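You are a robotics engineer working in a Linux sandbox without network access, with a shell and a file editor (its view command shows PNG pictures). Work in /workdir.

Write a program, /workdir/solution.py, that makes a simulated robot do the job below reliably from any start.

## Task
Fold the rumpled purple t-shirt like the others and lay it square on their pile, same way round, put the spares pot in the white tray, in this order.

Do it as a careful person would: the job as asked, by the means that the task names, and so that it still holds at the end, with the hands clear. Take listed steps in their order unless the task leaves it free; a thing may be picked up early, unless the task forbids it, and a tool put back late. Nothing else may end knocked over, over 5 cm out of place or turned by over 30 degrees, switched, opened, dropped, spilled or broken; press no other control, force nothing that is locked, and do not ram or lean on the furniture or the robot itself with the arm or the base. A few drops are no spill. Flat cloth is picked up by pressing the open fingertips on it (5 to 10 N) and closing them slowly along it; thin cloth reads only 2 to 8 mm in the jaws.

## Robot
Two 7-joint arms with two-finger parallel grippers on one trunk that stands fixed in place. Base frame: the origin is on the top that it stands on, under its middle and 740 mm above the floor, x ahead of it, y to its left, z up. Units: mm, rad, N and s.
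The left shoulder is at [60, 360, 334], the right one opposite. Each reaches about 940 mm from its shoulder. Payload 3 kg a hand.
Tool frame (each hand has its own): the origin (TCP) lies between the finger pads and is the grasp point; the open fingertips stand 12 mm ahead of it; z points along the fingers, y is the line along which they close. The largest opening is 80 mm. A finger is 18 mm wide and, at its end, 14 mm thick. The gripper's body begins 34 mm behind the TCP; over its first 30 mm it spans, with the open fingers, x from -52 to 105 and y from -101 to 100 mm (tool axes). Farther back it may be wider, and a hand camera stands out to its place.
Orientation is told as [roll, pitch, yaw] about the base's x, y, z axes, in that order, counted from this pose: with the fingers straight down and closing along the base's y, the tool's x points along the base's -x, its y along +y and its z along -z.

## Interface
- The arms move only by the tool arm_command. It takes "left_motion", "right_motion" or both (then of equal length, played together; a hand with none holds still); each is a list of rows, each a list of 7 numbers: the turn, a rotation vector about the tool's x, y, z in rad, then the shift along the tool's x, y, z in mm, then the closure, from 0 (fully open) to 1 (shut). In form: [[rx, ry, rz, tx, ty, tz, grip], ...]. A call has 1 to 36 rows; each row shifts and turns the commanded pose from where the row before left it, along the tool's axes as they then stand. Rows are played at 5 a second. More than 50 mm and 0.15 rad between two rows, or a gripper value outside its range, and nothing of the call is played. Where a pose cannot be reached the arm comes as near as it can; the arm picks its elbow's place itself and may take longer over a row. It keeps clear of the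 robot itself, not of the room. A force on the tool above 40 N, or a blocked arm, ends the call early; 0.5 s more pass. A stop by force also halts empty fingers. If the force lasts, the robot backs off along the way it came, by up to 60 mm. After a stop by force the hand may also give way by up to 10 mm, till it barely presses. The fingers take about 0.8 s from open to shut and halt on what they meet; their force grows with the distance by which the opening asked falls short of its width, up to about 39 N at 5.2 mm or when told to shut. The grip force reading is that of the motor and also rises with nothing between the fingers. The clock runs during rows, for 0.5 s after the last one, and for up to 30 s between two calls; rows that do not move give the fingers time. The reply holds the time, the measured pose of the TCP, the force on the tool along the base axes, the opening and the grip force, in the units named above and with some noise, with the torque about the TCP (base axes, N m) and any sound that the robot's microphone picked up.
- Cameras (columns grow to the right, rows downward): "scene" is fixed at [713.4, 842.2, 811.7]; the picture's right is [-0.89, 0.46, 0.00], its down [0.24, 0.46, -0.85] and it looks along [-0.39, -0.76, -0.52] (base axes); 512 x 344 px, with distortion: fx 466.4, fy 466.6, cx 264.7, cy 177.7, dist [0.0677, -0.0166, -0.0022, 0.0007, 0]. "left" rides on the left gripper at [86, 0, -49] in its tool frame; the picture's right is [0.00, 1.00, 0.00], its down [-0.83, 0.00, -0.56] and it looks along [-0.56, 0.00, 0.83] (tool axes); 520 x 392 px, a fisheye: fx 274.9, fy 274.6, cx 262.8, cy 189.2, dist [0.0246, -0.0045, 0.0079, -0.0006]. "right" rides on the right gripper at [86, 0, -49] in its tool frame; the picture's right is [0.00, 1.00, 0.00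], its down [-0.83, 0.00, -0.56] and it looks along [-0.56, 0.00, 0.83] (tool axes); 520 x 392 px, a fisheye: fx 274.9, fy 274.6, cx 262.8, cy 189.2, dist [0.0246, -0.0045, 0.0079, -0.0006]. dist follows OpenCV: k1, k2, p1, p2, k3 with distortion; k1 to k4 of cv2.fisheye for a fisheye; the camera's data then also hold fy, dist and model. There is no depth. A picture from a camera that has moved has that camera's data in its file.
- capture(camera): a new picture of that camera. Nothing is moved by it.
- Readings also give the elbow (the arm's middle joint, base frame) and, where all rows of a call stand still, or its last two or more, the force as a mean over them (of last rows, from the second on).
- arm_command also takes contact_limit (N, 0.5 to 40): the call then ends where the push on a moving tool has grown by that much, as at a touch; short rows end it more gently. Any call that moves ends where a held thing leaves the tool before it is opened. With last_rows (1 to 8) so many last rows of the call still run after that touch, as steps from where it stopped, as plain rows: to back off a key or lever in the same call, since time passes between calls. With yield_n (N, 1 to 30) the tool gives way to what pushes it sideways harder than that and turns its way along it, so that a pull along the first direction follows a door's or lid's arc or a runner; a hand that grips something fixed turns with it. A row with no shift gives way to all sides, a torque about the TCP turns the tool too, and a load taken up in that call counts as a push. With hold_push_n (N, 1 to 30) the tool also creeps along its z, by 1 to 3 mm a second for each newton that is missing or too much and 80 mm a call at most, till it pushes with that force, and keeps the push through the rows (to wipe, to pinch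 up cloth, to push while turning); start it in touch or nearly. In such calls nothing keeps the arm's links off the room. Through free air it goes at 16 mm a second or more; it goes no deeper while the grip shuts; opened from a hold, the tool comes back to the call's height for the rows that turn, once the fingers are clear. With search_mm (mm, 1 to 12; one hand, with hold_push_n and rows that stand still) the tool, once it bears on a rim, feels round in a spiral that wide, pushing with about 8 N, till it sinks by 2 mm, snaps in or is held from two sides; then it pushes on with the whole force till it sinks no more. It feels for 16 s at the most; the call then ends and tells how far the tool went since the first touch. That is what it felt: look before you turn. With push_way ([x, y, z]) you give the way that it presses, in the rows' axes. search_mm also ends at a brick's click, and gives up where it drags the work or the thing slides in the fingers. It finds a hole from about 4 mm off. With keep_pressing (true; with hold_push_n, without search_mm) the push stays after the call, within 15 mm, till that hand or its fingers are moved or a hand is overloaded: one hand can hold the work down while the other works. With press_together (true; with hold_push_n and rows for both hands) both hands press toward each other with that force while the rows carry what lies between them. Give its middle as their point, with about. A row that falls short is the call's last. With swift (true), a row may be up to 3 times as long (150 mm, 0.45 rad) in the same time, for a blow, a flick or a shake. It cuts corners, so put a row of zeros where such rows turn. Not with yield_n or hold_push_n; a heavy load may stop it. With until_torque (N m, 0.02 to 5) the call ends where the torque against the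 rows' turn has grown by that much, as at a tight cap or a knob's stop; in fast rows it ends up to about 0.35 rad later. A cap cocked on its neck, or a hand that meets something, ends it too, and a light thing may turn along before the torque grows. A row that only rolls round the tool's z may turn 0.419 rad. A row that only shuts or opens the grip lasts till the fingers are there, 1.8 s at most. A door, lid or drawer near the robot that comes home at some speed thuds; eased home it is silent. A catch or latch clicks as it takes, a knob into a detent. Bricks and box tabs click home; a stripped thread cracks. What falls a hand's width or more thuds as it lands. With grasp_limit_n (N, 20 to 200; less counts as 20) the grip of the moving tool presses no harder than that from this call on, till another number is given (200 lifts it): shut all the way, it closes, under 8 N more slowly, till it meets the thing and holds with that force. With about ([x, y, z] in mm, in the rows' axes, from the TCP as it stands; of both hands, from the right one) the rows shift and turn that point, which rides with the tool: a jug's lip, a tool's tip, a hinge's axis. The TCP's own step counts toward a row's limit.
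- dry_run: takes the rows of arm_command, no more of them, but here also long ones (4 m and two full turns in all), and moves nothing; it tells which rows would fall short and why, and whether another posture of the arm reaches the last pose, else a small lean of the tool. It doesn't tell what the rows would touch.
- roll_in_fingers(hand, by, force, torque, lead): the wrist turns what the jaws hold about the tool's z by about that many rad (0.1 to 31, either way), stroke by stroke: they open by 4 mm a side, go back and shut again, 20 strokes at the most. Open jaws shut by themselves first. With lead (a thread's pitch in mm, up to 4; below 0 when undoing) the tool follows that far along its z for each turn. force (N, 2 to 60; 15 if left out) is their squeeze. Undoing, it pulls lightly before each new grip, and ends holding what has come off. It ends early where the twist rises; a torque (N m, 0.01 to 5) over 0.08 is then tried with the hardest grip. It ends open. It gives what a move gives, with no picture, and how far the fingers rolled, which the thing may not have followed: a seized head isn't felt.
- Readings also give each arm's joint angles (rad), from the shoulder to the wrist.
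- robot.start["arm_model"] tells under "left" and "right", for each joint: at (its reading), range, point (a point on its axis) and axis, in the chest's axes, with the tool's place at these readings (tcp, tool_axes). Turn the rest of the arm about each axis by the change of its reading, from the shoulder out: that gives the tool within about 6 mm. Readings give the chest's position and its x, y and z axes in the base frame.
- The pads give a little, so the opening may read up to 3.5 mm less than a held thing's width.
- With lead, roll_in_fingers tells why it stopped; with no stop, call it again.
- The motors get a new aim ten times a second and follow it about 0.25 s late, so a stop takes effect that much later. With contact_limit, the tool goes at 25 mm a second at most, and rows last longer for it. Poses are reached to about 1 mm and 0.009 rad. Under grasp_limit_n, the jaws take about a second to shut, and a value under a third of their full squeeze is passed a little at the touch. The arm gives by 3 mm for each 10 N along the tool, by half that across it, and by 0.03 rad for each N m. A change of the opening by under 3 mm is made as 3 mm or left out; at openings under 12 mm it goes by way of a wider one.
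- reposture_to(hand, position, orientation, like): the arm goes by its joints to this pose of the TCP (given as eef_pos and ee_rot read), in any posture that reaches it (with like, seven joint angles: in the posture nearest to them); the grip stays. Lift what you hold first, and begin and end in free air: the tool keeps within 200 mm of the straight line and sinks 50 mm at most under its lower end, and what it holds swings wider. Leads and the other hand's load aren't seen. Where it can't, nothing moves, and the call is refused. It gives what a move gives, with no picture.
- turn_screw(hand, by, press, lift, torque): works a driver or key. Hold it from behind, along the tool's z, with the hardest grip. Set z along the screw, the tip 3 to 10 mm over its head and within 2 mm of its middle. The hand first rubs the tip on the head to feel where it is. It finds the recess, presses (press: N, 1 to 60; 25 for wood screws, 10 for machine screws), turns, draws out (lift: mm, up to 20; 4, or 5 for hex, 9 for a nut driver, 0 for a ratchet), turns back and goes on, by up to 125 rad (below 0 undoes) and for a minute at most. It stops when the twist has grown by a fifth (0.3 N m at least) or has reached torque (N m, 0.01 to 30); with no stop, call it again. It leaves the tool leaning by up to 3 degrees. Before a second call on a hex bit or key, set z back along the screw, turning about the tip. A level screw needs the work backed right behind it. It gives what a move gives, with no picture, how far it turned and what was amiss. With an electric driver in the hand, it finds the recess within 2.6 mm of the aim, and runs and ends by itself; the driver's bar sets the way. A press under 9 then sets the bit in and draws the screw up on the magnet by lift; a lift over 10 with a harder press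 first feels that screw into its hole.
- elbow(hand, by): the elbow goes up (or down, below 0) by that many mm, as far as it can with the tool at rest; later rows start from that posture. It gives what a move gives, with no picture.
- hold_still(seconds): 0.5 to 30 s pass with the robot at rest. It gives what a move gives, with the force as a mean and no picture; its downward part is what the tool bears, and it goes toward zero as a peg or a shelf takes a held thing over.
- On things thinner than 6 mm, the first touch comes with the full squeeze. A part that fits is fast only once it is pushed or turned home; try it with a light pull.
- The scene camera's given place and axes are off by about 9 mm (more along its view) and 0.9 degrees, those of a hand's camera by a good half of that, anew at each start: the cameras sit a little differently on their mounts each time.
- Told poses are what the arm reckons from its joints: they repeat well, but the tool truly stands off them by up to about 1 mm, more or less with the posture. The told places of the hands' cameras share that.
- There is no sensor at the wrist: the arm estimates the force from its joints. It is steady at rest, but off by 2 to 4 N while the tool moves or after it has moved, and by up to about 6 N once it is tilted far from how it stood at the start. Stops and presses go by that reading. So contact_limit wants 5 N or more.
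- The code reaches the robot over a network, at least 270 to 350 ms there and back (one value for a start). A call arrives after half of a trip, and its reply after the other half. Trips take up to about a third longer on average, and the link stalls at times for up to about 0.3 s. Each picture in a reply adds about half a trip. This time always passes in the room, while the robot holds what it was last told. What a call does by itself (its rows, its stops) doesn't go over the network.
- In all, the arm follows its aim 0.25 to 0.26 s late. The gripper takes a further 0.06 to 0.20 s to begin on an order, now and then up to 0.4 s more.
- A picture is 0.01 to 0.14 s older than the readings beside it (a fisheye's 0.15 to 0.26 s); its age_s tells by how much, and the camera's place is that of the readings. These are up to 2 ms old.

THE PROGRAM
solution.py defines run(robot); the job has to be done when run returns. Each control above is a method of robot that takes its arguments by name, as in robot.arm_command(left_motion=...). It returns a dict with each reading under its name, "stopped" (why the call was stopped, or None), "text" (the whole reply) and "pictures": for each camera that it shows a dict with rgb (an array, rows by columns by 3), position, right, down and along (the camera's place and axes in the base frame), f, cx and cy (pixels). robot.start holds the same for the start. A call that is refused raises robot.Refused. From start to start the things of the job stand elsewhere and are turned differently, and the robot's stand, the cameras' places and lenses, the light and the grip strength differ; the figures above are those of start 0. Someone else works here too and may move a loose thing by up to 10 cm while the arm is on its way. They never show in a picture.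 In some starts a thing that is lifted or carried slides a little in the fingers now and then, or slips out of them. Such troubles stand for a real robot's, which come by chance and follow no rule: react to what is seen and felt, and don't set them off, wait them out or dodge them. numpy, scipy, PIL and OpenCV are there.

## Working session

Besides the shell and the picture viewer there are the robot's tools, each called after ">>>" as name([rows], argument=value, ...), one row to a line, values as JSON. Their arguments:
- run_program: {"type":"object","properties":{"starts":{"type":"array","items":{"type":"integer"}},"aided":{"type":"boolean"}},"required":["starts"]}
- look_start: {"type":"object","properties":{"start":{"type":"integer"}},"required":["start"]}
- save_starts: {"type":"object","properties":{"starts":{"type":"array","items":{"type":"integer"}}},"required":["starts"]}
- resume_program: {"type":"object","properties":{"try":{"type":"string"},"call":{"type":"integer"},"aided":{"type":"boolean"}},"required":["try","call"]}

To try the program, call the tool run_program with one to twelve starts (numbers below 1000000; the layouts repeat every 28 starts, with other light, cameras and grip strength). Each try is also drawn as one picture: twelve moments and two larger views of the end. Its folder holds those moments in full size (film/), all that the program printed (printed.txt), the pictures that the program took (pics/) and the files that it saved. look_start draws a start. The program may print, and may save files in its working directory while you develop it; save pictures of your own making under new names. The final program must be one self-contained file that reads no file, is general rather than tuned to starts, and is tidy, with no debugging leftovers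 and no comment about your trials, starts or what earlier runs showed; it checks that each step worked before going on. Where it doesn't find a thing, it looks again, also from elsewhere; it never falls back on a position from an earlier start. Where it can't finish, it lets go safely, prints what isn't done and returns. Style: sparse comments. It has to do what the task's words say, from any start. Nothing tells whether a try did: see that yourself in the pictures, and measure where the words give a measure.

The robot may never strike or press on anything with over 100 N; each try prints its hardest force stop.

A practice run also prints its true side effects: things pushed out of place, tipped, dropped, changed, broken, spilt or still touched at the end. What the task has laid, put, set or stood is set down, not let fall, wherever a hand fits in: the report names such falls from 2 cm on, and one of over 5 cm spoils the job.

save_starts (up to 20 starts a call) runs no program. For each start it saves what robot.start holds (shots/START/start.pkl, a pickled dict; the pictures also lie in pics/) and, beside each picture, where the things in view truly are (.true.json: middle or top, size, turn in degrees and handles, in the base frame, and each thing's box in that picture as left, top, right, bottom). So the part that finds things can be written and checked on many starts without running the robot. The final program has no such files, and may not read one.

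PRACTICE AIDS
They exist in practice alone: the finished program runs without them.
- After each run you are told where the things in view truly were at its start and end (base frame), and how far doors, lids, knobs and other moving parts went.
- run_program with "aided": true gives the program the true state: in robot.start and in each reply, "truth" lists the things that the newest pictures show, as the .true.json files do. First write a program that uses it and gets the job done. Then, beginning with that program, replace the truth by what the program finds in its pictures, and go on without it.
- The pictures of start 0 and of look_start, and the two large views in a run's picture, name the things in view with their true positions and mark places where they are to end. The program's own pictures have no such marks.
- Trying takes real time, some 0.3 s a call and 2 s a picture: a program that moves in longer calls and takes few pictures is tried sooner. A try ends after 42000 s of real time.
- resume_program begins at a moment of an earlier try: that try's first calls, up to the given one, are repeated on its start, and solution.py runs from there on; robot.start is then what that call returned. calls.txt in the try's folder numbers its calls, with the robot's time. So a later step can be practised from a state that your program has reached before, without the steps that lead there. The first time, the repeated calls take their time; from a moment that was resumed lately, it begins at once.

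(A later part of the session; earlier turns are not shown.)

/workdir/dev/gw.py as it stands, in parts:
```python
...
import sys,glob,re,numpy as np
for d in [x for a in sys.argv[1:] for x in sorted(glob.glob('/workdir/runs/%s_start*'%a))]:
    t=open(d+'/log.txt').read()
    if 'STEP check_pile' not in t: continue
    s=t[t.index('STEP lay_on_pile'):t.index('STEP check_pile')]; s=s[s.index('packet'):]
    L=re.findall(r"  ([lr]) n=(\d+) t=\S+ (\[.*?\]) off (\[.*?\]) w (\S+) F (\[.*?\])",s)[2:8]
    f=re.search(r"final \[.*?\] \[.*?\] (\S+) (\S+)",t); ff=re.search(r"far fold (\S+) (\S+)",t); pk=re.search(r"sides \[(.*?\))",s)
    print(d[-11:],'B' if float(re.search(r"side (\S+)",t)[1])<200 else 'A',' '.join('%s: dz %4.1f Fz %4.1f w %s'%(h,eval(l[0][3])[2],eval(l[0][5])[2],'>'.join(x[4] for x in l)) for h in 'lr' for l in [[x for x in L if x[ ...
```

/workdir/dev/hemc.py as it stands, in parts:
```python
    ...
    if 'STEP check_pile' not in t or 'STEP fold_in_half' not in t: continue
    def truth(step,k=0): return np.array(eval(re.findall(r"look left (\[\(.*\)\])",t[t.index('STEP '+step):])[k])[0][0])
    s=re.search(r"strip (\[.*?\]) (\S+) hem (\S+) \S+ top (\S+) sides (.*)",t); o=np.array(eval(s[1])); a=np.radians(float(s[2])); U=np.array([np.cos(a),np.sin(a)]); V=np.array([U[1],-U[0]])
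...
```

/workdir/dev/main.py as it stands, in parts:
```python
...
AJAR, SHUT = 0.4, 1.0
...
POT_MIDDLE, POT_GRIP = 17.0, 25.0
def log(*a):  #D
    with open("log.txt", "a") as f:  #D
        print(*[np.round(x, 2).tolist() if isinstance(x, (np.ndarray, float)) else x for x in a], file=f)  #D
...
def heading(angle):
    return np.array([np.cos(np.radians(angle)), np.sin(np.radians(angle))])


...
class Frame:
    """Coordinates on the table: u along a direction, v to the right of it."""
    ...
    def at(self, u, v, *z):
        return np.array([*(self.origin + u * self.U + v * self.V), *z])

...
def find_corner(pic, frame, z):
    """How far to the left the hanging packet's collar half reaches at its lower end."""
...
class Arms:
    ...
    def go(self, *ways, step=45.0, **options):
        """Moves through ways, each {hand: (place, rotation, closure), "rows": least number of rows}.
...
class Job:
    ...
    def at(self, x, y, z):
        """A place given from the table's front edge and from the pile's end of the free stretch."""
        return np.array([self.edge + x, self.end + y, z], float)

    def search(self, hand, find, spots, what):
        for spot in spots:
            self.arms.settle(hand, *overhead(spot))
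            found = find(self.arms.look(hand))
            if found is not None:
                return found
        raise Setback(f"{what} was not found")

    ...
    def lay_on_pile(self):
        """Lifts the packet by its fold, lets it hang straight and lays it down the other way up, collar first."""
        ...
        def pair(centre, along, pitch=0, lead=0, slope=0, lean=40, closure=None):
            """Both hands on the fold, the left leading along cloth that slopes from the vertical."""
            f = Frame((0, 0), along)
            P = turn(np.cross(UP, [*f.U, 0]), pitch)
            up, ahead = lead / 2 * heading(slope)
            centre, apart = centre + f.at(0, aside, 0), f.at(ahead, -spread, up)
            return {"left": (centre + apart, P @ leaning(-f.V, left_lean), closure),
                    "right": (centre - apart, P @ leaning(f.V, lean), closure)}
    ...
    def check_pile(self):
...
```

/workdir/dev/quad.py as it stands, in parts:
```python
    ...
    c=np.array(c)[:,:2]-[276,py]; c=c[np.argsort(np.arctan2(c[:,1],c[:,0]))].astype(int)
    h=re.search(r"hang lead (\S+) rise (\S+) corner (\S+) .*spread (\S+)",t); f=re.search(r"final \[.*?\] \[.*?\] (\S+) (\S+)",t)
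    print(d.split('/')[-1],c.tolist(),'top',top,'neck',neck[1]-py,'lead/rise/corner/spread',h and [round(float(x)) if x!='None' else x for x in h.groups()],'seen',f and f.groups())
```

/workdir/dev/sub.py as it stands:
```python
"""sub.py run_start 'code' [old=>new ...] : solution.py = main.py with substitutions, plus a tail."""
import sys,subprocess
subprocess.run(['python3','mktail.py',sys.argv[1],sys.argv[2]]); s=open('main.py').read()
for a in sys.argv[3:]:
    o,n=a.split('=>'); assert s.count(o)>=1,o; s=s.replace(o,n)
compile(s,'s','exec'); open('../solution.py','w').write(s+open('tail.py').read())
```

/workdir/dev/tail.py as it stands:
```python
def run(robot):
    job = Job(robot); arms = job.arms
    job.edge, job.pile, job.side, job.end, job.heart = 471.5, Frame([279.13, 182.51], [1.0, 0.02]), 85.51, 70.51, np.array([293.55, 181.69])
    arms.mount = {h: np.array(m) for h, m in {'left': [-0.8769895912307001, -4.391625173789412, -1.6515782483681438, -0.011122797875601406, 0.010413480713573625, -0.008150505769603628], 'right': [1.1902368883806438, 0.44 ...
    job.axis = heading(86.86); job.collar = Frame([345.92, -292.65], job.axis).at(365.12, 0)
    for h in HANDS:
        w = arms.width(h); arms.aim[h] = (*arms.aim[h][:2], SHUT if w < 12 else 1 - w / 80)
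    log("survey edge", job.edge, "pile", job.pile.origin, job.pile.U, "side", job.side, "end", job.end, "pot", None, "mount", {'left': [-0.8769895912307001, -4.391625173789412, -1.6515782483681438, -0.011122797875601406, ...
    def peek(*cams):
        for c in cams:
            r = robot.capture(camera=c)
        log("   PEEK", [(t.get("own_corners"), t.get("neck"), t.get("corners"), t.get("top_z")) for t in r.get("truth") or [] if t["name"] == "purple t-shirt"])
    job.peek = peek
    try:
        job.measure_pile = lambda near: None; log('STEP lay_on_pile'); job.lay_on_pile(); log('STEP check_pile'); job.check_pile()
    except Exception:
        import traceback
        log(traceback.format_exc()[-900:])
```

```bash
cd /workdir/dev; cat > lv.sh <<'EOF'
#!/bin/bash
# lv.sh run_start [old=>new ...] : lay_on_pile variant, with the right hand's view after the first lift
r=$1; shift
python3 sub.py $r "job.measure_pile = lambda near: None; log('STEP lay_on_pile'); job.lay_on_pile(); log('STEP check_pile'); job.check_pile()" '        corner = find_corner(=>        self.peek("right")
        corner = find_corner(' "$@"
EOF
chmod +x lv.sh; cat > lr.sh <<'EOF'
#!/bin/bash
# lr.sh run : grip widths and the true end of a lay_on_pile variant
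python3 - "$@" <<'P'
import sys,glob,re,numpy as np
for d in [x for a in sys.argv[1:] for x in sorted(glob.glob('/workdir/runs/%s_start*'%a))]:
    t=open(d+'/log.txt').read(); s=t[t.index('\npacket'):]; py=185 if float(re.search(r"side (\S+)",t)[1])<200 else 485
    L=re.findall(r"  ([lr]) n=(\d+) t=\S+ (\[.*?\]) off (\[.*?\]) w (\S+) F (\[.*?\])",s)[2:8]
    out=[d[-11:]]+['%s: dz %3.1f Fz %4.1f w %s'%(h,eval(l[0][3])[2],eval(l[0][5])[2],'>'.join(x[4] for x in l)) for h in 'lr' for l in [[x for x in L if x[0]==h]]]
    m='STEP check_pile' in t and re.search(r"look left (\[\(.*\)\])",t[t.index('STEP check_pile'):])
    if m:
        own,neck,c,top=eval(m[1])[0]; c=np.array(c)[:,:2]-[276,py]; c=c[np.argsort(np.arctan2(c[:,1],c[:,0]))].astype(int)
        f=re.search(r"final (\[.*?\]) \[.*?\] (\S+) (\S+)",t); h=re.search(r"rise (\S+) corner (\S+)",t)
        out+=[c.tolist(),'neck',int(neck[0]-276),int(neck[1]-py),'own',[int(py-p[1]) for p in own],'top',top,'rise',h[1],'seen',f and f.groups()[1:]]
    print(*out)
    if 'Error' in t or 'Setback' in t: print('   ',t.strip().split('\n')[-1])
P
EOF
chmod +x lr.sh; ./lv.sh 058_start88 '"right": u[np.abs(v - aside - spread) < 10].min()}=>"right": u[np.abs(v - aside - spread) < 10].min() + 6}'; ./lr.sh 059
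```

```text
059_start88 l: dz 3.6 Fz  7.3 w 8.0>7.0>7.0 r: dz 6.5 Fz 17.9 w 7.7>3.2>3.2 [[-91, -142], [87, -86], [97, 73], [-113, 84]] neck -122 5 own [114, -38, 53, 65] top 76.0 rise 0.0 seen ('230.0', '226.0')
    <run_path>.Setback: it does not lie square on the pile
```

>>> resume_program(try="058_start88", call=67, aided=true)

```text
start 88: the program ran to its end; ended at 237 s after 20 calls; force stops 0; side effects: none; picture: runs/061_start88/film.png
truly, at the start (base frame, mm): purple t-shirt middle [252.0, -136.0, 22.0], its own corners (two of the hem, then the upper outer ends) [[303.0, -112.0, 3.0], [248.0, -142.0, 2.0], [219.0, -74.0, 1.0], [297.0, -250.0, 2.0]], the middle of its top edge [207.0, -171.0, 2.0], 22% lying open; spares pot middle [251.0, -412.0, 17.0], turned -67.0 degrees; order tray top [132.0, -645.0, 4.0], turned 135.0 degrees; white tray middle [132.0, -645.0, 11.0], turned 135.0 degrees
truly, at the end (base frame, mm): purple t-shirt middle [273.0, 179.0, 57.0], its own corners (two of the hem, then the upper outer ends) [[199.0, 116.0, 45.0], [204.0, 217.0, 43.0], [219.0, 128.0, 67.0], [211.0, 210.0, 47.0]], the middle of its top edge [159.0, 180.0, 42.0], 27% lying open; spares pot middle [251.0, -412.0, 17.0], turned -67.0 degrees; order tray top [132.0, -645.0, 4.0], turned 135.0 degrees; folded purple t-shirt middle [275.0, 185.0, 31.0], turned 91.0 degrees; folded purple t-shirt middle [265.0, 181.0, 10.0], turned 89.0 degrees; white tray middle [132.0, -645.0, 11.0], turned 135.0 degrees
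```

```bash
cd /workdir/dev; ./lr.sh 061; ./lv.sh 058_start88 'packet.U, 16.5, 22)=>packet.U, 16.5, 30)' 'packet.at(middle + 30, 0, 50)=>packet.at(middle + 36, 0, 50)'
```

```text
061_start88 l: dz 3.2 Fz  7.4 w 8.6>7.7>7.7 r: dz 6.5 Fz 17.4 w 8.6>3.8>3.8 [[-109, -94], [93, -76], [100, 72], [-95, 93]] neck -117 -5 own [69, -32, 57, -25] top 87.0 rise 3.91 seen ('225.0', '199.0')
```

>>> resume_program(try="058_start88", call=67, aided=true)

```text
start 88: the program ran to its end; ended at 233 s after 20 calls; force stops 0; side effects: none; picture: runs/062_start88/film.png
truly, at the start (base frame, mm): purple t-shirt middle [252.0, -136.0, 22.0], its own corners (two of the hem, then the upper outer ends) [[303.0, -112.0, 3.0], [248.0, -142.0, 2.0], [219.0, -74.0, 1.0], [297.0, -250.0, 2.0]], the middle of its top edge [207.0, -171.0, 2.0], 22% lying open; spares pot middle [251.0, -412.0, 17.0], turned -67.0 degrees; order tray top [132.0, -645.0, 4.0], turned 135.0 degrees; white tray middle [132.0, -645.0, 11.0], turned 135.0 degrees
truly, at the end (base frame, mm): purple t-shirt middle [269.0, 170.0, 51.0], its own corners (two of the hem, then the upper outer ends) [[195.0, 74.0, 2.0], [205.0, 226.0, 43.0], [219.0, 129.0, 60.0], [204.0, 113.0, 43.0]], the middle of its top edge [154.0, 198.0, 33.0], 31% lying open; spares pot middle [251.0, -412.0, 17.0], turned -67.0 degrees; order tray top [132.0, -645.0, 4.0], turned 135.0 degrees; folded purple t-shirt middle [275.0, 185.0, 31.0], turned 91.0 degrees; folded purple t-shirt middle [265.0, 181.0, 10.0], turned 89.0 degrees; white tray middle [132.0, -645.0, 11.0], turned 135.0 degrees
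```

```bash
cd /workdir/dev; ./lr.sh 062; ./lv.sh 058_start88 'packet.U, -8, lead, 90, closure=AJAR=>packet.U, -15, lead, 90, closure=AJAR'
```

```text
062_start88 l: dz 3.1 Fz  4.9 w 7.4>7.0>6.7 r: dz 6.5 Fz 17.3 w 8.3>3.5>3.2 [[-89, -144], [86, -84], [95, 77], [-111, 90]] neck -122 13 own [111, -41, 56, 72] top 76.0 rise 0.0 seen ('232.08', '228.34')
    <run_path>.Setback: it does not lie square on the pile
```

>>> resume_program(try="058_start88", call=67, aided=true)

```text
start 88: the program ran to its end; ended at 235 s after 22 calls; force stops 0; side effects: none; picture: runs/063_start88/film.png
truly, at the start (base frame, mm): purple t-shirt middle [252.0, -136.0, 22.0], its own corners (two of the hem, then the upper outer ends) [[303.0, -112.0, 3.0], [248.0, -142.0, 2.0], [219.0, -74.0, 1.0], [297.0, -250.0, 2.0]], the middle of its top edge [207.0, -171.0, 2.0], 22% lying open; spares pot middle [251.0, -412.0, 17.0], turned -67.0 degrees; order tray top [132.0, -645.0, 4.0], turned 135.0 degrees; white tray middle [132.0, -645.0, 11.0], turned 135.0 degrees
truly, at the end (base frame, mm): purple t-shirt middle [268.0, 169.0, 52.0], its own corners (two of the hem, then the upper outer ends) [[223.0, 80.0, 13.0], [201.0, 228.0, 43.0], [219.0, 136.0, 48.0], [187.0, 92.0, 36.0]], the middle of its top edge [152.0, 196.0, 31.0], 32% lying open; spares pot middle [251.0, -412.0, 17.0], turned -67.0 degrees; order tray top [132.0, -645.0, 4.0], turned 135.0 degrees; folded purple t-shirt middle [275.0, 185.0, 31.0], turned 91.0 degrees; folded purple t-shirt middle [265.0, 181.0, 10.0], turned 89.0 degrees; white tray middle [132.0, -645.0, 11.0], turned 135.0 degrees
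```

```bash
cd /workdir/dev; ./lr.sh 061 062 063
```

```text
061_start88 l: dz 3.2 Fz  7.4 w 8.6>7.7>7.7 r: dz 6.5 Fz 17.4 w 8.6>3.8>3.8 [[-109, -94], [93, -76], [100, 72], [-95, 93]] neck -117 -5 own [69, -32, 57, -25] top 87.0 rise 3.91 seen ('225.0', '199.0')
062_start88 l: dz 3.1 Fz  4.9 w 7.4>7.0>6.7 r: dz 6.5 Fz 17.3 w 8.3>3.5>3.2 [[-89, -144], [86, -84], [95, 77], [-111, 90]] neck -122 13 own [111, -41, 56, 72] top 76.0 rise 0.0 seen ('232.08', '228.34')
    <run_path>.Setback: it does not lie square on the pile
063_start88 l: dz 2.1 Fz  4.1 w 8.0>7.4>7.0 r: dz 4.9 Fz 14.0 w 7.0>2.9>2.9 [[-79, -156], [96, -76], [96, 71], [-114, 87]] neck -124 11 own [105, -43, 49, 93] top 76.0 rise 0.0 seen None
    <run_path>.Setback: the finished pile was not found
```

```bash
cd /workdir/dev; cat > lp.sh <<'EOF'
#!/bin/bash
# lp.sh run_start [old=>new ...] : only the pinch of lay_on_pile and the first lift
r=$1; shift
python3 sub.py $r "job.measure_pile = lambda near: None; log('STEP lay_on_pile'); job.lay_on_pile()" '        rise, hanging = 0.0, Frame(pile.at(122, 255), heading(5))
=>        arms.go(pair(packet.at(middle + 30, 0, 70), packet.U, 0, lead, 90, closure=None, lean=LEAN)); self.peek("right"); return
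' 'lead, 90, closure=AJAR)=>lead, 90, LEAN, closure=AJAR)' 'POT_MIDDLE, POT_GRIP = 17.0, 25.0=>POT_MIDDLE, POT_GRIP, LEAN = 17.0, 25.0, 40' "$@"
EOF
chmod +x lp.sh; ./lp.sh 058_start88 '< 10].min()}=>< 10].min() + 6}' 'packet.U, -8, lead=>packet.U, -2, lead'
```

```text
(no output)
```

>>> resume_program(try="058_start88", call=67, aided=true)

```text
start 88: the program ran to its end; ended at 210 s after 10 calls; force stops 0; side effects: order tee is still touched; picture: runs/064_start88/film.png
truly, at the start (base frame, mm): purple t-shirt middle [252.0, -136.0, 22.0], its own corners (two of the hem, then the upper outer ends) [[303.0, -112.0, 3.0], [248.0, -142.0, 2.0], [219.0, -74.0, 1.0], [297.0, -250.0, 2.0]], the middle of its top edge [207.0, -171.0, 2.0], 22% lying open; spares pot middle [251.0, -412.0, 17.0], turned -67.0 degrees; order tray top [132.0, -645.0, 4.0], turned 135.0 degrees; white tray middle [132.0, -645.0, 11.0], turned 135.0 degrees
truly, at the end (base frame, mm): purple t-shirt middle [366.0, -42.0, 23.0], its own corners (two of the hem, then the upper outer ends) [[403.0, 52.0, 14.0], [355.0, 48.0, 25.0], [428.0, -35.0, 15.0], [290.0, -6.0, 21.0]], the middle of its top edge [374.0, 65.0, 2.0], 21% lying open; spares pot middle [251.0, -412.0, 17.0], turned -67.0 degrees; order tray top [132.0, -645.0, 4.0], turned 135.0 degrees; folded purple t-shirt middle [265.0, 181.0, 10.0], turned 89.0 degrees; folded purple t-shirt middle [275.0, 185.0, 31.0], turned 91.0 degrees
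```

```bash
cd /workdir/dev; ./lr.sh 064; ./lp.sh 058_start88 '< 10].min()}=>< 10].min() + 6}' '25.0, 40=>25.0, 31'
```

```text
064_start88 l: dz 3.9 Fz  6.2 w 8.0>7.7 r: dz 7.4 Fz 21.0 w 7.0>3.5
```

>>> resume_program(try="058_start88", call=67, aided=true)

```text
start 88: the program ran to its end; ended at 210 s after 10 calls; force stops 0; side effects: order tee is still touched; picture: runs/065_start88/film.png
truly, at the start (base frame, mm): purple t-shirt middle [252.0, -136.0, 22.0], its own corners (two of the hem, then the upper outer ends) [[303.0, -112.0, 3.0], [248.0, -142.0, 2.0], [219.0, -74.0, 1.0], [297.0, -250.0, 2.0]], the middle of its top edge [207.0, -171.0, 2.0], 22% lying open; spares pot middle [251.0, -412.0, 17.0], turned -67.0 degrees; order tray top [132.0, -645.0, 4.0], turned 135.0 degrees; white tray middle [132.0, -645.0, 11.0], turned 135.0 degrees
truly, at the end (base frame, mm): purple t-shirt middle [365.0, -41.0, 24.0], its own corners (two of the hem, then the upper outer ends) [[401.0, 53.0, 15.0], [353.0, 49.0, 25.0], [427.0, -33.0, 15.0], [288.0, -7.0, 21.0]], the middle of its top edge [372.0, 66.0, 2.0], 21% lying open; spares pot middle [251.0, -412.0, 17.0], turned -67.0 degrees; order tray top [132.0, -645.0, 4.0], turned 135.0 degrees; folded purple t-shirt middle [265.0, 181.0, 10.0], turned 89.0 degrees; folded purple t-shirt middle [275.0, 185.0, 31.0], turned 91.0 degrees
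```

```bash
cd /workdir/dev; ./lr.sh 065; ./lp.sh 058_start88 '< 10].min()}=>< 10].min() + 6}' 'packet.U, 16.5, 22)=>packet.U, 19, 22)'
```

```text
065_start88 l: dz 3.6 Fz  6.9 w 7.7>7.0 r: dz 6.6 Fz 20.2 w 7.0>5.4
```

>>> resume_program(try="058_start88", call=67, aided=true)

```text
start 88: the program ran to its end; ended at 210 s after 10 calls; force stops 0; side effects: order tee is still touched; picture: runs/066_start88/film.png
truly, at the start (base frame, mm): purple t-shirt middle [252.0, -136.0, 22.0], its own corners (two of the hem, then the upper outer ends) [[303.0, -112.0, 3.0], [248.0, -142.0, 2.0], [219.0, -74.0, 1.0], [297.0, -250.0, 2.0]], the middle of its top edge [207.0, -171.0, 2.0], 22% lying open; spares pot middle [251.0, -412.0, 17.0], turned -67.0 degrees; order tray top [132.0, -645.0, 4.0], turned 135.0 degrees; white tray middle [132.0, -645.0, 11.0], turned 135.0 degrees
truly, at the end (base frame, mm): purple t-shirt middle [365.0, -44.0, 23.0], its own corners (two of the hem, then the upper outer ends) [[402.0, 49.0, 14.0], [353.0, 46.0, 25.0], [428.0, -38.0, 14.0], [289.0, -10.0, 20.0]], the middle of its top edge [373.0, 62.0, 2.0], 20% lying open; spares pot middle [251.0, -412.0, 17.0], turned -67.0 degrees; order tray top [132.0, -645.0, 4.0], turned 135.0 degrees; folded purple t-shirt middle [265.0, 181.0, 10.0], turned 89.0 degrees; folded purple t-shirt middle [275.0, 185.0, 31.0], turned 91.0 degrees
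```

```bash
cd /workdir/dev; ./lr.sh 064 065 066
```

```text
064_start88 l: dz 3.9 Fz  6.2 w 8.0>7.7 r: dz 7.4 Fz 21.0 w 7.0>3.5
065_start88 l: dz 3.6 Fz  6.9 w 7.7>7.0 r: dz 6.6 Fz 20.2 w 7.0>5.4
066_start88 l: dz 1.9 Fz  5.8 w 8.3>7.7 r: dz 4.5 Fz 13.7 w 8.0>4.2
```

```bash
cd /workdir/dev; wc -l main.py; sed -n 1,420p main.py
```

```text
1082 main.py
"""Folds the rumpled t-shirt, lays it on the pile, then puts the spares pot in the white tray.

The shirt is hung from a sleeve, spread face down by one side, folded in three lengthwise and in
half across, and turned over on to the pile. Lengths are in mm, angles in degrees.
"""
import re
from contextlib import suppress

import cv2
import numpy as np
from numpy.linalg import norm
from scipy.ndimage import gaussian_filter1d
from scipy.optimize import least_squares
from scipy.spatial.transform import Rotation as Rot
from scipy.stats import skew

HANDS = ("left", "right")
SHOULDER = {"left": np.array([60.0, 360.0, 334.0]), "right": np.array([60.0, -360.0, 334.0])}
FINGERS_DOWN = np.diag([-1.0, 1.0, -1.0])
CAMERA_PLACE, CAMERA_TILT = np.array([86.0, 0.0, -49.0]), 34.0
HAND_SPHERES = np.array([[0, -75, -60, 27], [0, -35, -60, 27], [0, 35, -60, 27], [0, 75, -60, 27],
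                         [0, -45, -8, 14], [0, 45, -8, 14], [-36, 0, -55, 18], [88, 0, -50, 20],
                         [0, 0, -130, 46], [0, 0, -210, 52]], float)
GRID_X, GRID_Y = np.arange(-60.0, 640.0), np.arange(-860.0, 740.0)
UP = np.array([0.0, 0.0, 1.0])
AJAR, SHUT = 0.4, 1.0

SHIRT_LENGTH, SHIRT_HALF_WIDTH = 411.0, 140.0
SLEEVE_TIP = (-80.0, 240.0)  # from the neck, along and across the shirt
FOLDED_LENGTH, FOLDED_WIDTH, PILE_TOP = 227.0, 187.0, 41.0
STRIP_WIDTH = 162.0  # narrower than the pile, as the side folds open a little while the packet hangs
TAPER = 9.0  # by which the strip is narrower at the hem, so that this stays hidden under the chest
SLIP = 14.0  # by which the packet's collar half grows when the fingers gather its fold
INSET = (22.0, 30.0)  # of the left and the right hand from the packet's sides
POT_MIDDLE, POT_GRIP = 17.0, 25.0


def log(*a):  #D
    with open("log.txt", "a") as f:  #D
        print(*[np.round(x, 2).tolist() if isinstance(x, (np.ndarray, float)) else x for x in a], file=f)  #D
#D
#D
class Setback(Exception):
    """A step did not work."""


class Blocked(Setback):
    """A move fell short."""


class Missed(Setback):
    """A grasp came up empty and disturbed nothing, so the step can be repeated."""


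# ---------------------------------------------------------------- geometry

def unit(v):
    return np.asarray(v, float) / norm(v)


def heading(angle):
    return np.array([np.cos(np.radians(angle)), np.sin(np.radians(angle))])


def bearing(v):
    return np.degrees(np.arctan2(v[1], v[0]))


def farthest(points, direction):
    return points[np.argmax(points @ direction)]


def turn(axis, angle):
    return Rot.from_rotvec(np.radians(angle) * np.asarray(axis, float)).as_matrix()


def tool(yaw=0.0, pitch=0.0, roll=0.0):
    """Turned about the vertical, then with the wrist leant to +x (pitch) and to -y (roll)."""
    return Rot.from_euler("zyx", [yaw, pitch, roll], degrees=True).as_matrix() @ FINGERS_DOWN


def pointing(fingers, camera_side=UP, spin=0.0):
    z = unit(fingers)
    x = unit(camera_side - z * (z @ camera_side))
    return np.stack([x, np.cross(z, x), z], 1) @ turn(UP, spin)


def leaning(way, lean):
    """Fingers down, with the camera and the wrist's lean toward a level direction."""
    way = np.array([*way, 0.0])
    return turn(np.cross(UP, way), lean) @ pointing(-UP, way)


def overhead(camera, tilt=0.0):
    Q = tool(0, CAMERA_TILT + tilt)
    return np.asarray(camera, float) - Q @ CAMERA_PLACE, Q, AJAR


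def wrist_room(hand, p, Q):
    """How much farther the wrist is from the shoulder than in the fully bent arm."""
    joint = p - 210 * Q[:, 2] - SHOULDER[hand]
    to_elbow = 320 * UP + 0.3 * joint * [1, 1, 0] - joint
    return norm(joint + 88 * unit(to_elbow - Q[:, 2] * (to_elbow @ Q[:, 2]))) - 212


def within_reach(hand, p, yaw, pitch, room=15):
    """The pose, moved and leant as far as needed for the arm to be neither too bent nor too straight."""
    aside = p[1] - SHOULDER[hand][1]
    p = np.array([max(p[0], SHOULDER[hand][0] + np.sqrt(max(0.0, 188 ** 2 - aside ** 2))), p[1], p[2]])
    while wrist_room(hand, p, tool(yaw, pitch)) < room and pitch < 45:
        pitch += 1
    while wrist_room(hand, p, tool(yaw, pitch)) > 470 and pitch > 0:
        pitch -= 1
    p[2] = max(p[2], pitch - 2)
    return p, tool(yaw, pitch)


def approaches(p, leans):
    """The right hand's leaning postures at p, those clearest of the post and of its own base first."""
    def merit(azimuth, lean):
        Q = turn(UP, azimuth) @ tool(0, lean)
        centres, radii = p + HAND_SPHERES[:, :3] @ Q.T, HAND_SPHERES[:, 3]
        post = norm(centres[:, :2], axis=1) - radii - np.where(centres[:, 2] < 130, 62, 22)
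        base = norm((centres - SHOULDER["right"])[:, :2], axis=1) - radii - np.where(centres[:, 2] < 45, 90, 70)
        return min(post.min(), base.min(), wrist_room("right", p, Q), 50) - 0.1 * abs(azimuth) - 3 * lean, Q
    rated = [merit(azimuth, lean) for azimuth in range(-90, 91, 10) for lean in leans]
    return [Q for _, Q in sorted(rated, key=lambda pair: -pair[0])]


def joints_for(model, p, Q, guess):
    """Joint angles near a guess, above all in the third joint, for a pose in the chest's frame."""
    def error(q):
        place, rotation = np.array(model["tcp"], float), np.array(model["tool_axes"], float).T
        for point, axis, angle in reversed(list(zip(model["point"], model["axis"], q - model["at"]))):
            R = Rot.from_rotvec(angle * unit(axis)).as_matrix()
            place, rotation = point + R @ (place - point), R @ rotation
        return np.r_[place - p, 300 * Rot.from_matrix(rotation @ Q.T).as_rotvec(), (q - guess) * [3, 1, 9, 1, 1, 1, 1]]
    low, high = (np.array(model["range"]) + [0.05, -0.05]).T
    return least_squares(error, np.clip(guess, low + 0.01, high - 0.01), bounds=(low, high), max_nfev=30).x


def rows_between(poses):
    return [[float(x) for x in (*Rot.from_matrix(R.T @ Q).as_rotvec(), *(R.T @ (q - p)), closure)]
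            for (p, R, _), (q, Q, closure) in zip(poses, poses[1:])]


class Frame:
    """Coordinates on the table: u along a direction, v to the right of it."""

    def __init__(self, origin, along):
        self.origin, self.U = np.asarray(origin, float), unit(along)
        self.V = np.array([self.U[1], -self.U[0]])

    def at(self, u, v, *z):
        return np.array([*(self.origin + u * self.U + v * self.V), *z])

    def of(self, points):
        return (points - self.origin) @ self.U, (points - self.origin) @ self.V


# ---------------------------------------------------------------- cameras

def project(pic, points):
    d = np.asarray(points, float) - pic["position"]
    x, y, z = d @ pic["right"], d @ pic["down"], d @ pic["along"]
    r = np.hypot(x, y) + 1e-9
    t = np.arctan2(r, z)
    scale = t * np.polyval([*pic["dist"][::-1], 1], t * t) / r
    return np.stack([x * scale * pic["f"] + pic["cx"], y * scale * pic["fy"] + pic["cy"]], -1)


def rays(pic, pixels):
    a, b = (pixels[..., 0] - pic["cx"]) / pic["f"], (pixels[..., 1] - pic["cy"]) / pic["fy"]
    t = r = np.hypot(a, b) + 1e-9
    for _ in range(8):
        t = r / np.polyval([*pic["dist"][::-1], 1], t * t)
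    local = np.stack([a / r * np.sin(t), b / r * np.sin(t), np.cos(t)], -1)
    return local @ np.array([pic["right"], pic["down"], pic["along"]])


def on_plane(pic, pixels, level, axis=2):
    d = rays(pic, pixels)
    return pic["position"] + d * ((level - pic["position"][axis]) / d[..., axis])[..., None]


def remounted(pic, mount):
    """The picture with its camera shifted and turned on its mount."""
    axes = np.array([pic["right"], pic["down"], pic["along"]], float)
    right, down, along = Rot.from_rotvec(mount[3:6]).as_matrix() @ axes
    return {**pic, "position": pic["position"] + mount[:3] @ axes, "right": right, "down": down, "along": along}


def from_above(pic, image, z):
    """An image laid on to the table grid at height z."""
    X, Y = np.meshgrid(GRID_X, GRID_Y, indexing="ij")
    pixels = project(pic, np.stack([X, Y, np.full_like(X, z)], -1)).astype(np.float32)
    return cv2.remap(np.asarray(image, np.float32), pixels[..., 0], pixels[..., 1], cv2.INTER_LINEAR)


def tints(pic):
    """Blue and red against green (log ratios), with the light's colour taken out."""
    image = cv2.GaussianBlur(np.asarray(pic["rgb"], np.float32), (0, 0), 0.7) + 4
    r, g, b = np.moveaxis(np.log(image), 2, 0)
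    blue, red = b - g, r - g
    pale = (image.mean(2) > 80) & (image.max(2) < 250) & (np.abs(blue) < 0.25) & (np.abs(red) < 0.3)
    if pale.sum() > 500:
        return blue - np.median(blue[pale]), red - np.median(red[pale])
    return blue, red


def purple(pic):
    """Above zero where there is purple cloth, in warm light or in cool shade."""
    blue, red = tints(pic)
    return np.minimum(blue - 0.18, 0.65 * blue + red - 0.26)


def pink(blue, red):
    return (red > 0.25) & (red > blue + 0.12) & (blue > 0.03)


def brightness(pic):
    return np.log(np.asarray(pic["rgb"], np.float32).mean(2) + 8)


def past_gripper(pic):
    """Where the picture shows the room rather than the hand's own fingers."""
    clear = np.ones(pic["rgb"].shape[:2])
    clear[275:, :205] = clear[275:, 315:] = clear[345:] = 0
    return clear


def contours(mask):
    found = cv2.findContours(mask.astype(np.uint8), cv2.RETR_EXTERNAL, cv2.CHAIN_APPROX_NONE)[0]
    return sorted(found, key=cv2.contourArea, reverse=True)


def on_table(contour):
    return contour[:, 0, ::-1] + np.array([GRID_X[0], GRID_Y[0]])


# ---------------------------------------------------------------- finding things

def find_shirt(pic, y_limit, z=4.0):
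    """The loose shirt's outline, counter-clockwise."""
    found = contours((from_above(pic, purple(pic), z) > 0) & (GRID_Y < y_limit))
    if found and cv2.contourArea(found[0]) > 8000:
        return on_table(found[0])


def find_cuff(outline):
    """A short straight edge between two square corners: each corner with its inward direction."""
    if outline is None:
        return None
    ring = gaussian_filter1d(np.tile(outline, (3, 1)), 2, axis=0)
    walked = np.r_[0, np.cumsum(norm(np.diff(ring, axis=0), axis=1))]
    ring = np.stack([np.interp(np.arange(walked[-1]), walked, ring[:, k]) for k in (0, 1)], 1)
    best, cuff = 2.7, None
    for i in range(len(ring) // 3, 2 * len(ring) // 3):
        for j in range(i + 78, i + 100, 3):
            edge = Frame(ring[i + 7], ring[j - 7] - ring[i + 7])
            ends, sides = ring[[i - 3, j + 3]], [unit(ring[i - 17] - ring[i - 3]), unit(ring[j + 17] - ring[j + 3])]
            cost = np.abs(edge.of(ring[i + 7:j - 7])[1]).mean() + 3 * sum(norm(s + edge.V) for s in sides)
            if cost < best:
                best = cost
                cuff = [(p + s * edge.of(p)[1], unit(s + k * edge.U)) for p, s, k in zip(ends, sides, (1, -1))]
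    log("   cuff", best)  #D
    return cuff


def find_print(pic, z):
    """The points of the heart that is printed on a shirt's front."""
    blue, red = tints(pic)
    less_blue = cv2.morphologyEx(from_above(pic, blue - red, z), cv2.MORPH_BLACKHAT, np.ones((61, 61)))
    rest = (less_blue > 0.12) | (from_above(pic, purple(pic), z) < 0.1)
    rest = cv2.morphologyEx(rest.astype(np.uint8), cv2.MORPH_CLOSE, np.ones((11, 11)))
    _, labels, stats, _ = cv2.connectedComponentsWithStats(rest)
    for label, (_, _, width, height, area) in enumerate(stats):
        if label and 5000 < area < 11000 and max(width, height) < 140:
            return np.argwhere(labels == label) + [GRID_X[0], GRID_Y[0]]


def find_heart(pic):
    heart = find_print(pic, PILE_TOP)
    return None if heart is None else heart.mean(0)


def find_pile(pic, top=PILE_TOP):
    """The pile's frame (u runs from the collars to the heart's tip), its length and its width."""
    heart = find_print(pic, top)
    if heart is None:
        return None
    for contour in contours(from_above(pic, purple(pic), top - 8) > 0):
        outline = on_table(contour).astype(np.float32)
        if cv2.pointPolygonTest(outline, tuple(heart.mean(0)), False) > 0:
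            a, b, c, _ = cv2.boxPoints(cv2.minAreaRect(outline))
            across, along = sorted((b - a, c - b), key=lambda side: abs(skew(heart @ side)))
            if 190 < norm(along) < 270 and 150 < norm(across) < 230:
                log("   skew", float(skew(heart @ along)), float(skew(heart @ across)))  #D
                return Frame((a + c) / 2, along * np.sign(skew(heart @ along))), norm(along), norm(across)


def find_edge(pic):
    """Points on the table's front edge, where the top gives way to the dark floor."""
    clear = cv2.erode(from_above(pic, past_gripper(pic), 0), np.ones((21, 21))) > 0.99
    level = cv2.GaussianBlur(from_above(pic, brightness(pic), 0), (0, 0), 1.5)
    drop = (level[:-6] - level[6:]) * (clear[:-6] & clear[6:]) * (GRID_X[3:-3, None] > 380)
    columns = np.flatnonzero((np.abs(GRID_Y - pic["position"][1]) < 350) & (GRID_Y % 10 == 0))
    rows = drop[:, columns].argmax(0)
    points = np.stack([GRID_X[rows + 3], GRID_Y[columns], 0 * rows], 1)[drop[rows, columns] > 0.35]
    if len(points) >= 10:
        points = points[np.abs(points[:, 0] - np.median(points[:, 0])) < 10]
    if len(points) >= 10:
        return points


def find_pot(pic):
    blue, red = tints(pic)
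    on_shirt = cv2.blur(((purple(pic) > 0) & (blue > red)).astype(np.float32), (31, 31)) > 0.08
    patches = (pink(blue, red) & ~on_shirt).astype(np.uint8)
    for contour in contours(cv2.morphologyEx(patches, cv2.MORPH_CLOSE, np.ones((5, 5)))):
        m = cv2.moments(cv2.convexHull(contour))
        if m["m00"] > 20:
            place = on_plane(pic, np.array([m["m10"], m["m01"]]) / m["m00"], POT_MIDDLE)
            sight = place - pic["position"]
            if 28 < np.sqrt(m["m00"]) * norm(sight) / pic["f"] < 52 and sight @ pic["along"] > 0:
                return place[:2]


def find_tray(pic, near=None):
    """The tray's frame: four straight rims of the right size round a plain, pale floor.

    Near a known frame, two rims will do.
    """
    blue, red = tints(pic)
    pale = (np.abs(blue) < 0.2) & (np.abs(red) < 0.2)
    pale = cv2.erode(from_above(pic, pale * past_gripper(pic), 20), np.ones((9, 9))) > 0.9
    by_pot = cv2.dilate(from_above(pic, pink(blue, red), 20), np.ones((25, 25))) > 0.5
    level = cv2.GaussianBlur(from_above(pic, brightness(pic), 20), (0, 0), 1.3)
    slope = np.stack(np.gradient(level), -1) * pale[..., None]
    X, Y = np.meshgrid(GRID_X[::2], GRID_Y[::2], indexing="ij")

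    def halved(image):
        return np.pad(cv2.resize(image.astype(np.float32), X.shape[::-1], interpolation=cv2.INTER_AREA), 45)

    def mean_at(image, offsets):
        corners = np.round(np.array(offsets) / 2).astype(int) + 45
        return sum(image[i:i + X.shape[0], j:j + X.shape[1]] for i, j in corners) / len(offsets)

    busy = halved((np.minimum(norm(slope, axis=2) / 0.02, 1) + ~pale) * ~by_pot)
    best, tray = 0.38 if near else 0.55, None
    for angle in [bearing(near.U)] if near else range(0, 180, 4):
        f, steps = Frame((0, 0), heading(angle)), np.linspace(-1, 1, 7)
        rim = halved(np.clip((np.abs(slope @ f.U) - np.abs(slope @ f.V)) / 0.015, -1, 1))
        rim = cv2.GaussianBlur(rim, (0, 0), 1)
        sides = [mean_at(rim, [f.at(u, 34 * t) for t in steps]) for u in (-62, 62)]
        sides += [-mean_at(rim, [f.at(48 * t, v) for t in steps]) for v in (-47, 47)]
        if near:
            sides = [np.maximum(*sides[:2]), np.maximum(*sides[2:])]
        floor = mean_at(busy, [f.at(u, v) for u in (-32, 0, 32) for v in (-18, 0, 18)])
        score = (np.mean(sides, 0) + np.min(sides, 0) - floor) / 2
        if near:
            score *= np.hypot(X - near.origin[0], Y - near.origin[1]) < 12
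        if score.max() > best:
            best, tray = score.max(), Frame((X.flat[score.argmax()], Y.flat[score.argmax()]), f.U)
    log("   tray", float(best), tray and tray.origin)  #D
    return tray


def largest_cloth(pic):
    found = contours(purple(pic) > 0)
    if not found or cv2.contourArea(found[0]) < 1500:
        raise Setback("no cloth hangs where it should")
    return found[0]


def lowest_ray(pic):
    """The line of sight to the lowest point of the shirt that hangs before a level camera.

    The hem's opening is too dark to show a colour, so dark patches count unless they reach down to the table.
    """
    grey = cv2.blur(np.asarray(pic["rgb"], np.float32).mean(2), (3, 3))
    cloth = cv2.drawContours(np.zeros(grey.shape, np.uint8), [largest_cloth(pic)], 0, 1, -1)
    for patch in contours((grey < np.median(grey[cloth > 0]) + 40) & (cloth == 0))[:40]:
        if rays(pic, patch[:, 0].astype(float))[:, 2].min() > -0.12:
            cv2.drawContours(cloth, [patch], 0, 1, -1)
    lines = rays(pic, contours(cv2.morphologyEx(cloth, cv2.MORPH_OPEN, np.ones((3, 3))))[0][:, 0].astype(float))
    return pic["position"], unit(lines[lines[:, 2] < lines[:, 2].min() + 0.006].mean(0))


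def tip_ray(pic, near):
    """The line of sight to the lower left corner of the sleeve that hangs over the table's edge."""
    outline = on_plane(pic, largest_cloth(pic)[:, 0].astype(float), near[0], 0)
    outline = outline[norm(outline - near, axis=1) < 90]
    if not len(outline):
        raise Setback("the sleeve does not hang over the table's edge")
    out = outline @ [0, 0.6, -0.8]
    return pic["position"], unit(outline[out > out.max() - 1].mean(0) - pic["position"])


def find_corner(pic, frame, z):
    """How far to the left the hanging packet's collar half reaches at its lower end."""
    outline = np.concatenate(contours(purple(pic) > 0)[:4] or [np.zeros((1, 1, 2))])[:, 0].astype(float)
    outline = on_plane(pic, outline[rays(pic, outline)[:, 2] < -0.5], z)[:, :2]
    u, v = frame.of(outline)
    outline = outline[(np.abs(u) < 80) & (v < -30) & (v > -150)]
    if len(outline) > 20:
        return -frame.of(farthest(outline, -frame.V - 0.6 * frame.U))[1]


def crossing(lines):
    """The point nearest to some lines, and its greatest distance from them."""
    across = [np.eye(3) - np.outer(d, d) for _, d in lines]
    point = np.linalg.solve(sum(across), sum(A @ o for A, (o, _) in zip(across, lines)))
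    return point, max(norm(A @ (point - o)) for A, (o, _) in zip(across, lines))


def calibrate(pics):
    """The camera's true seat on its mount: that under which its pictures agree about the landmarks."""
    def pixel(pic, place, z):
        return None if place is None else project(pic, [*place, z])
```

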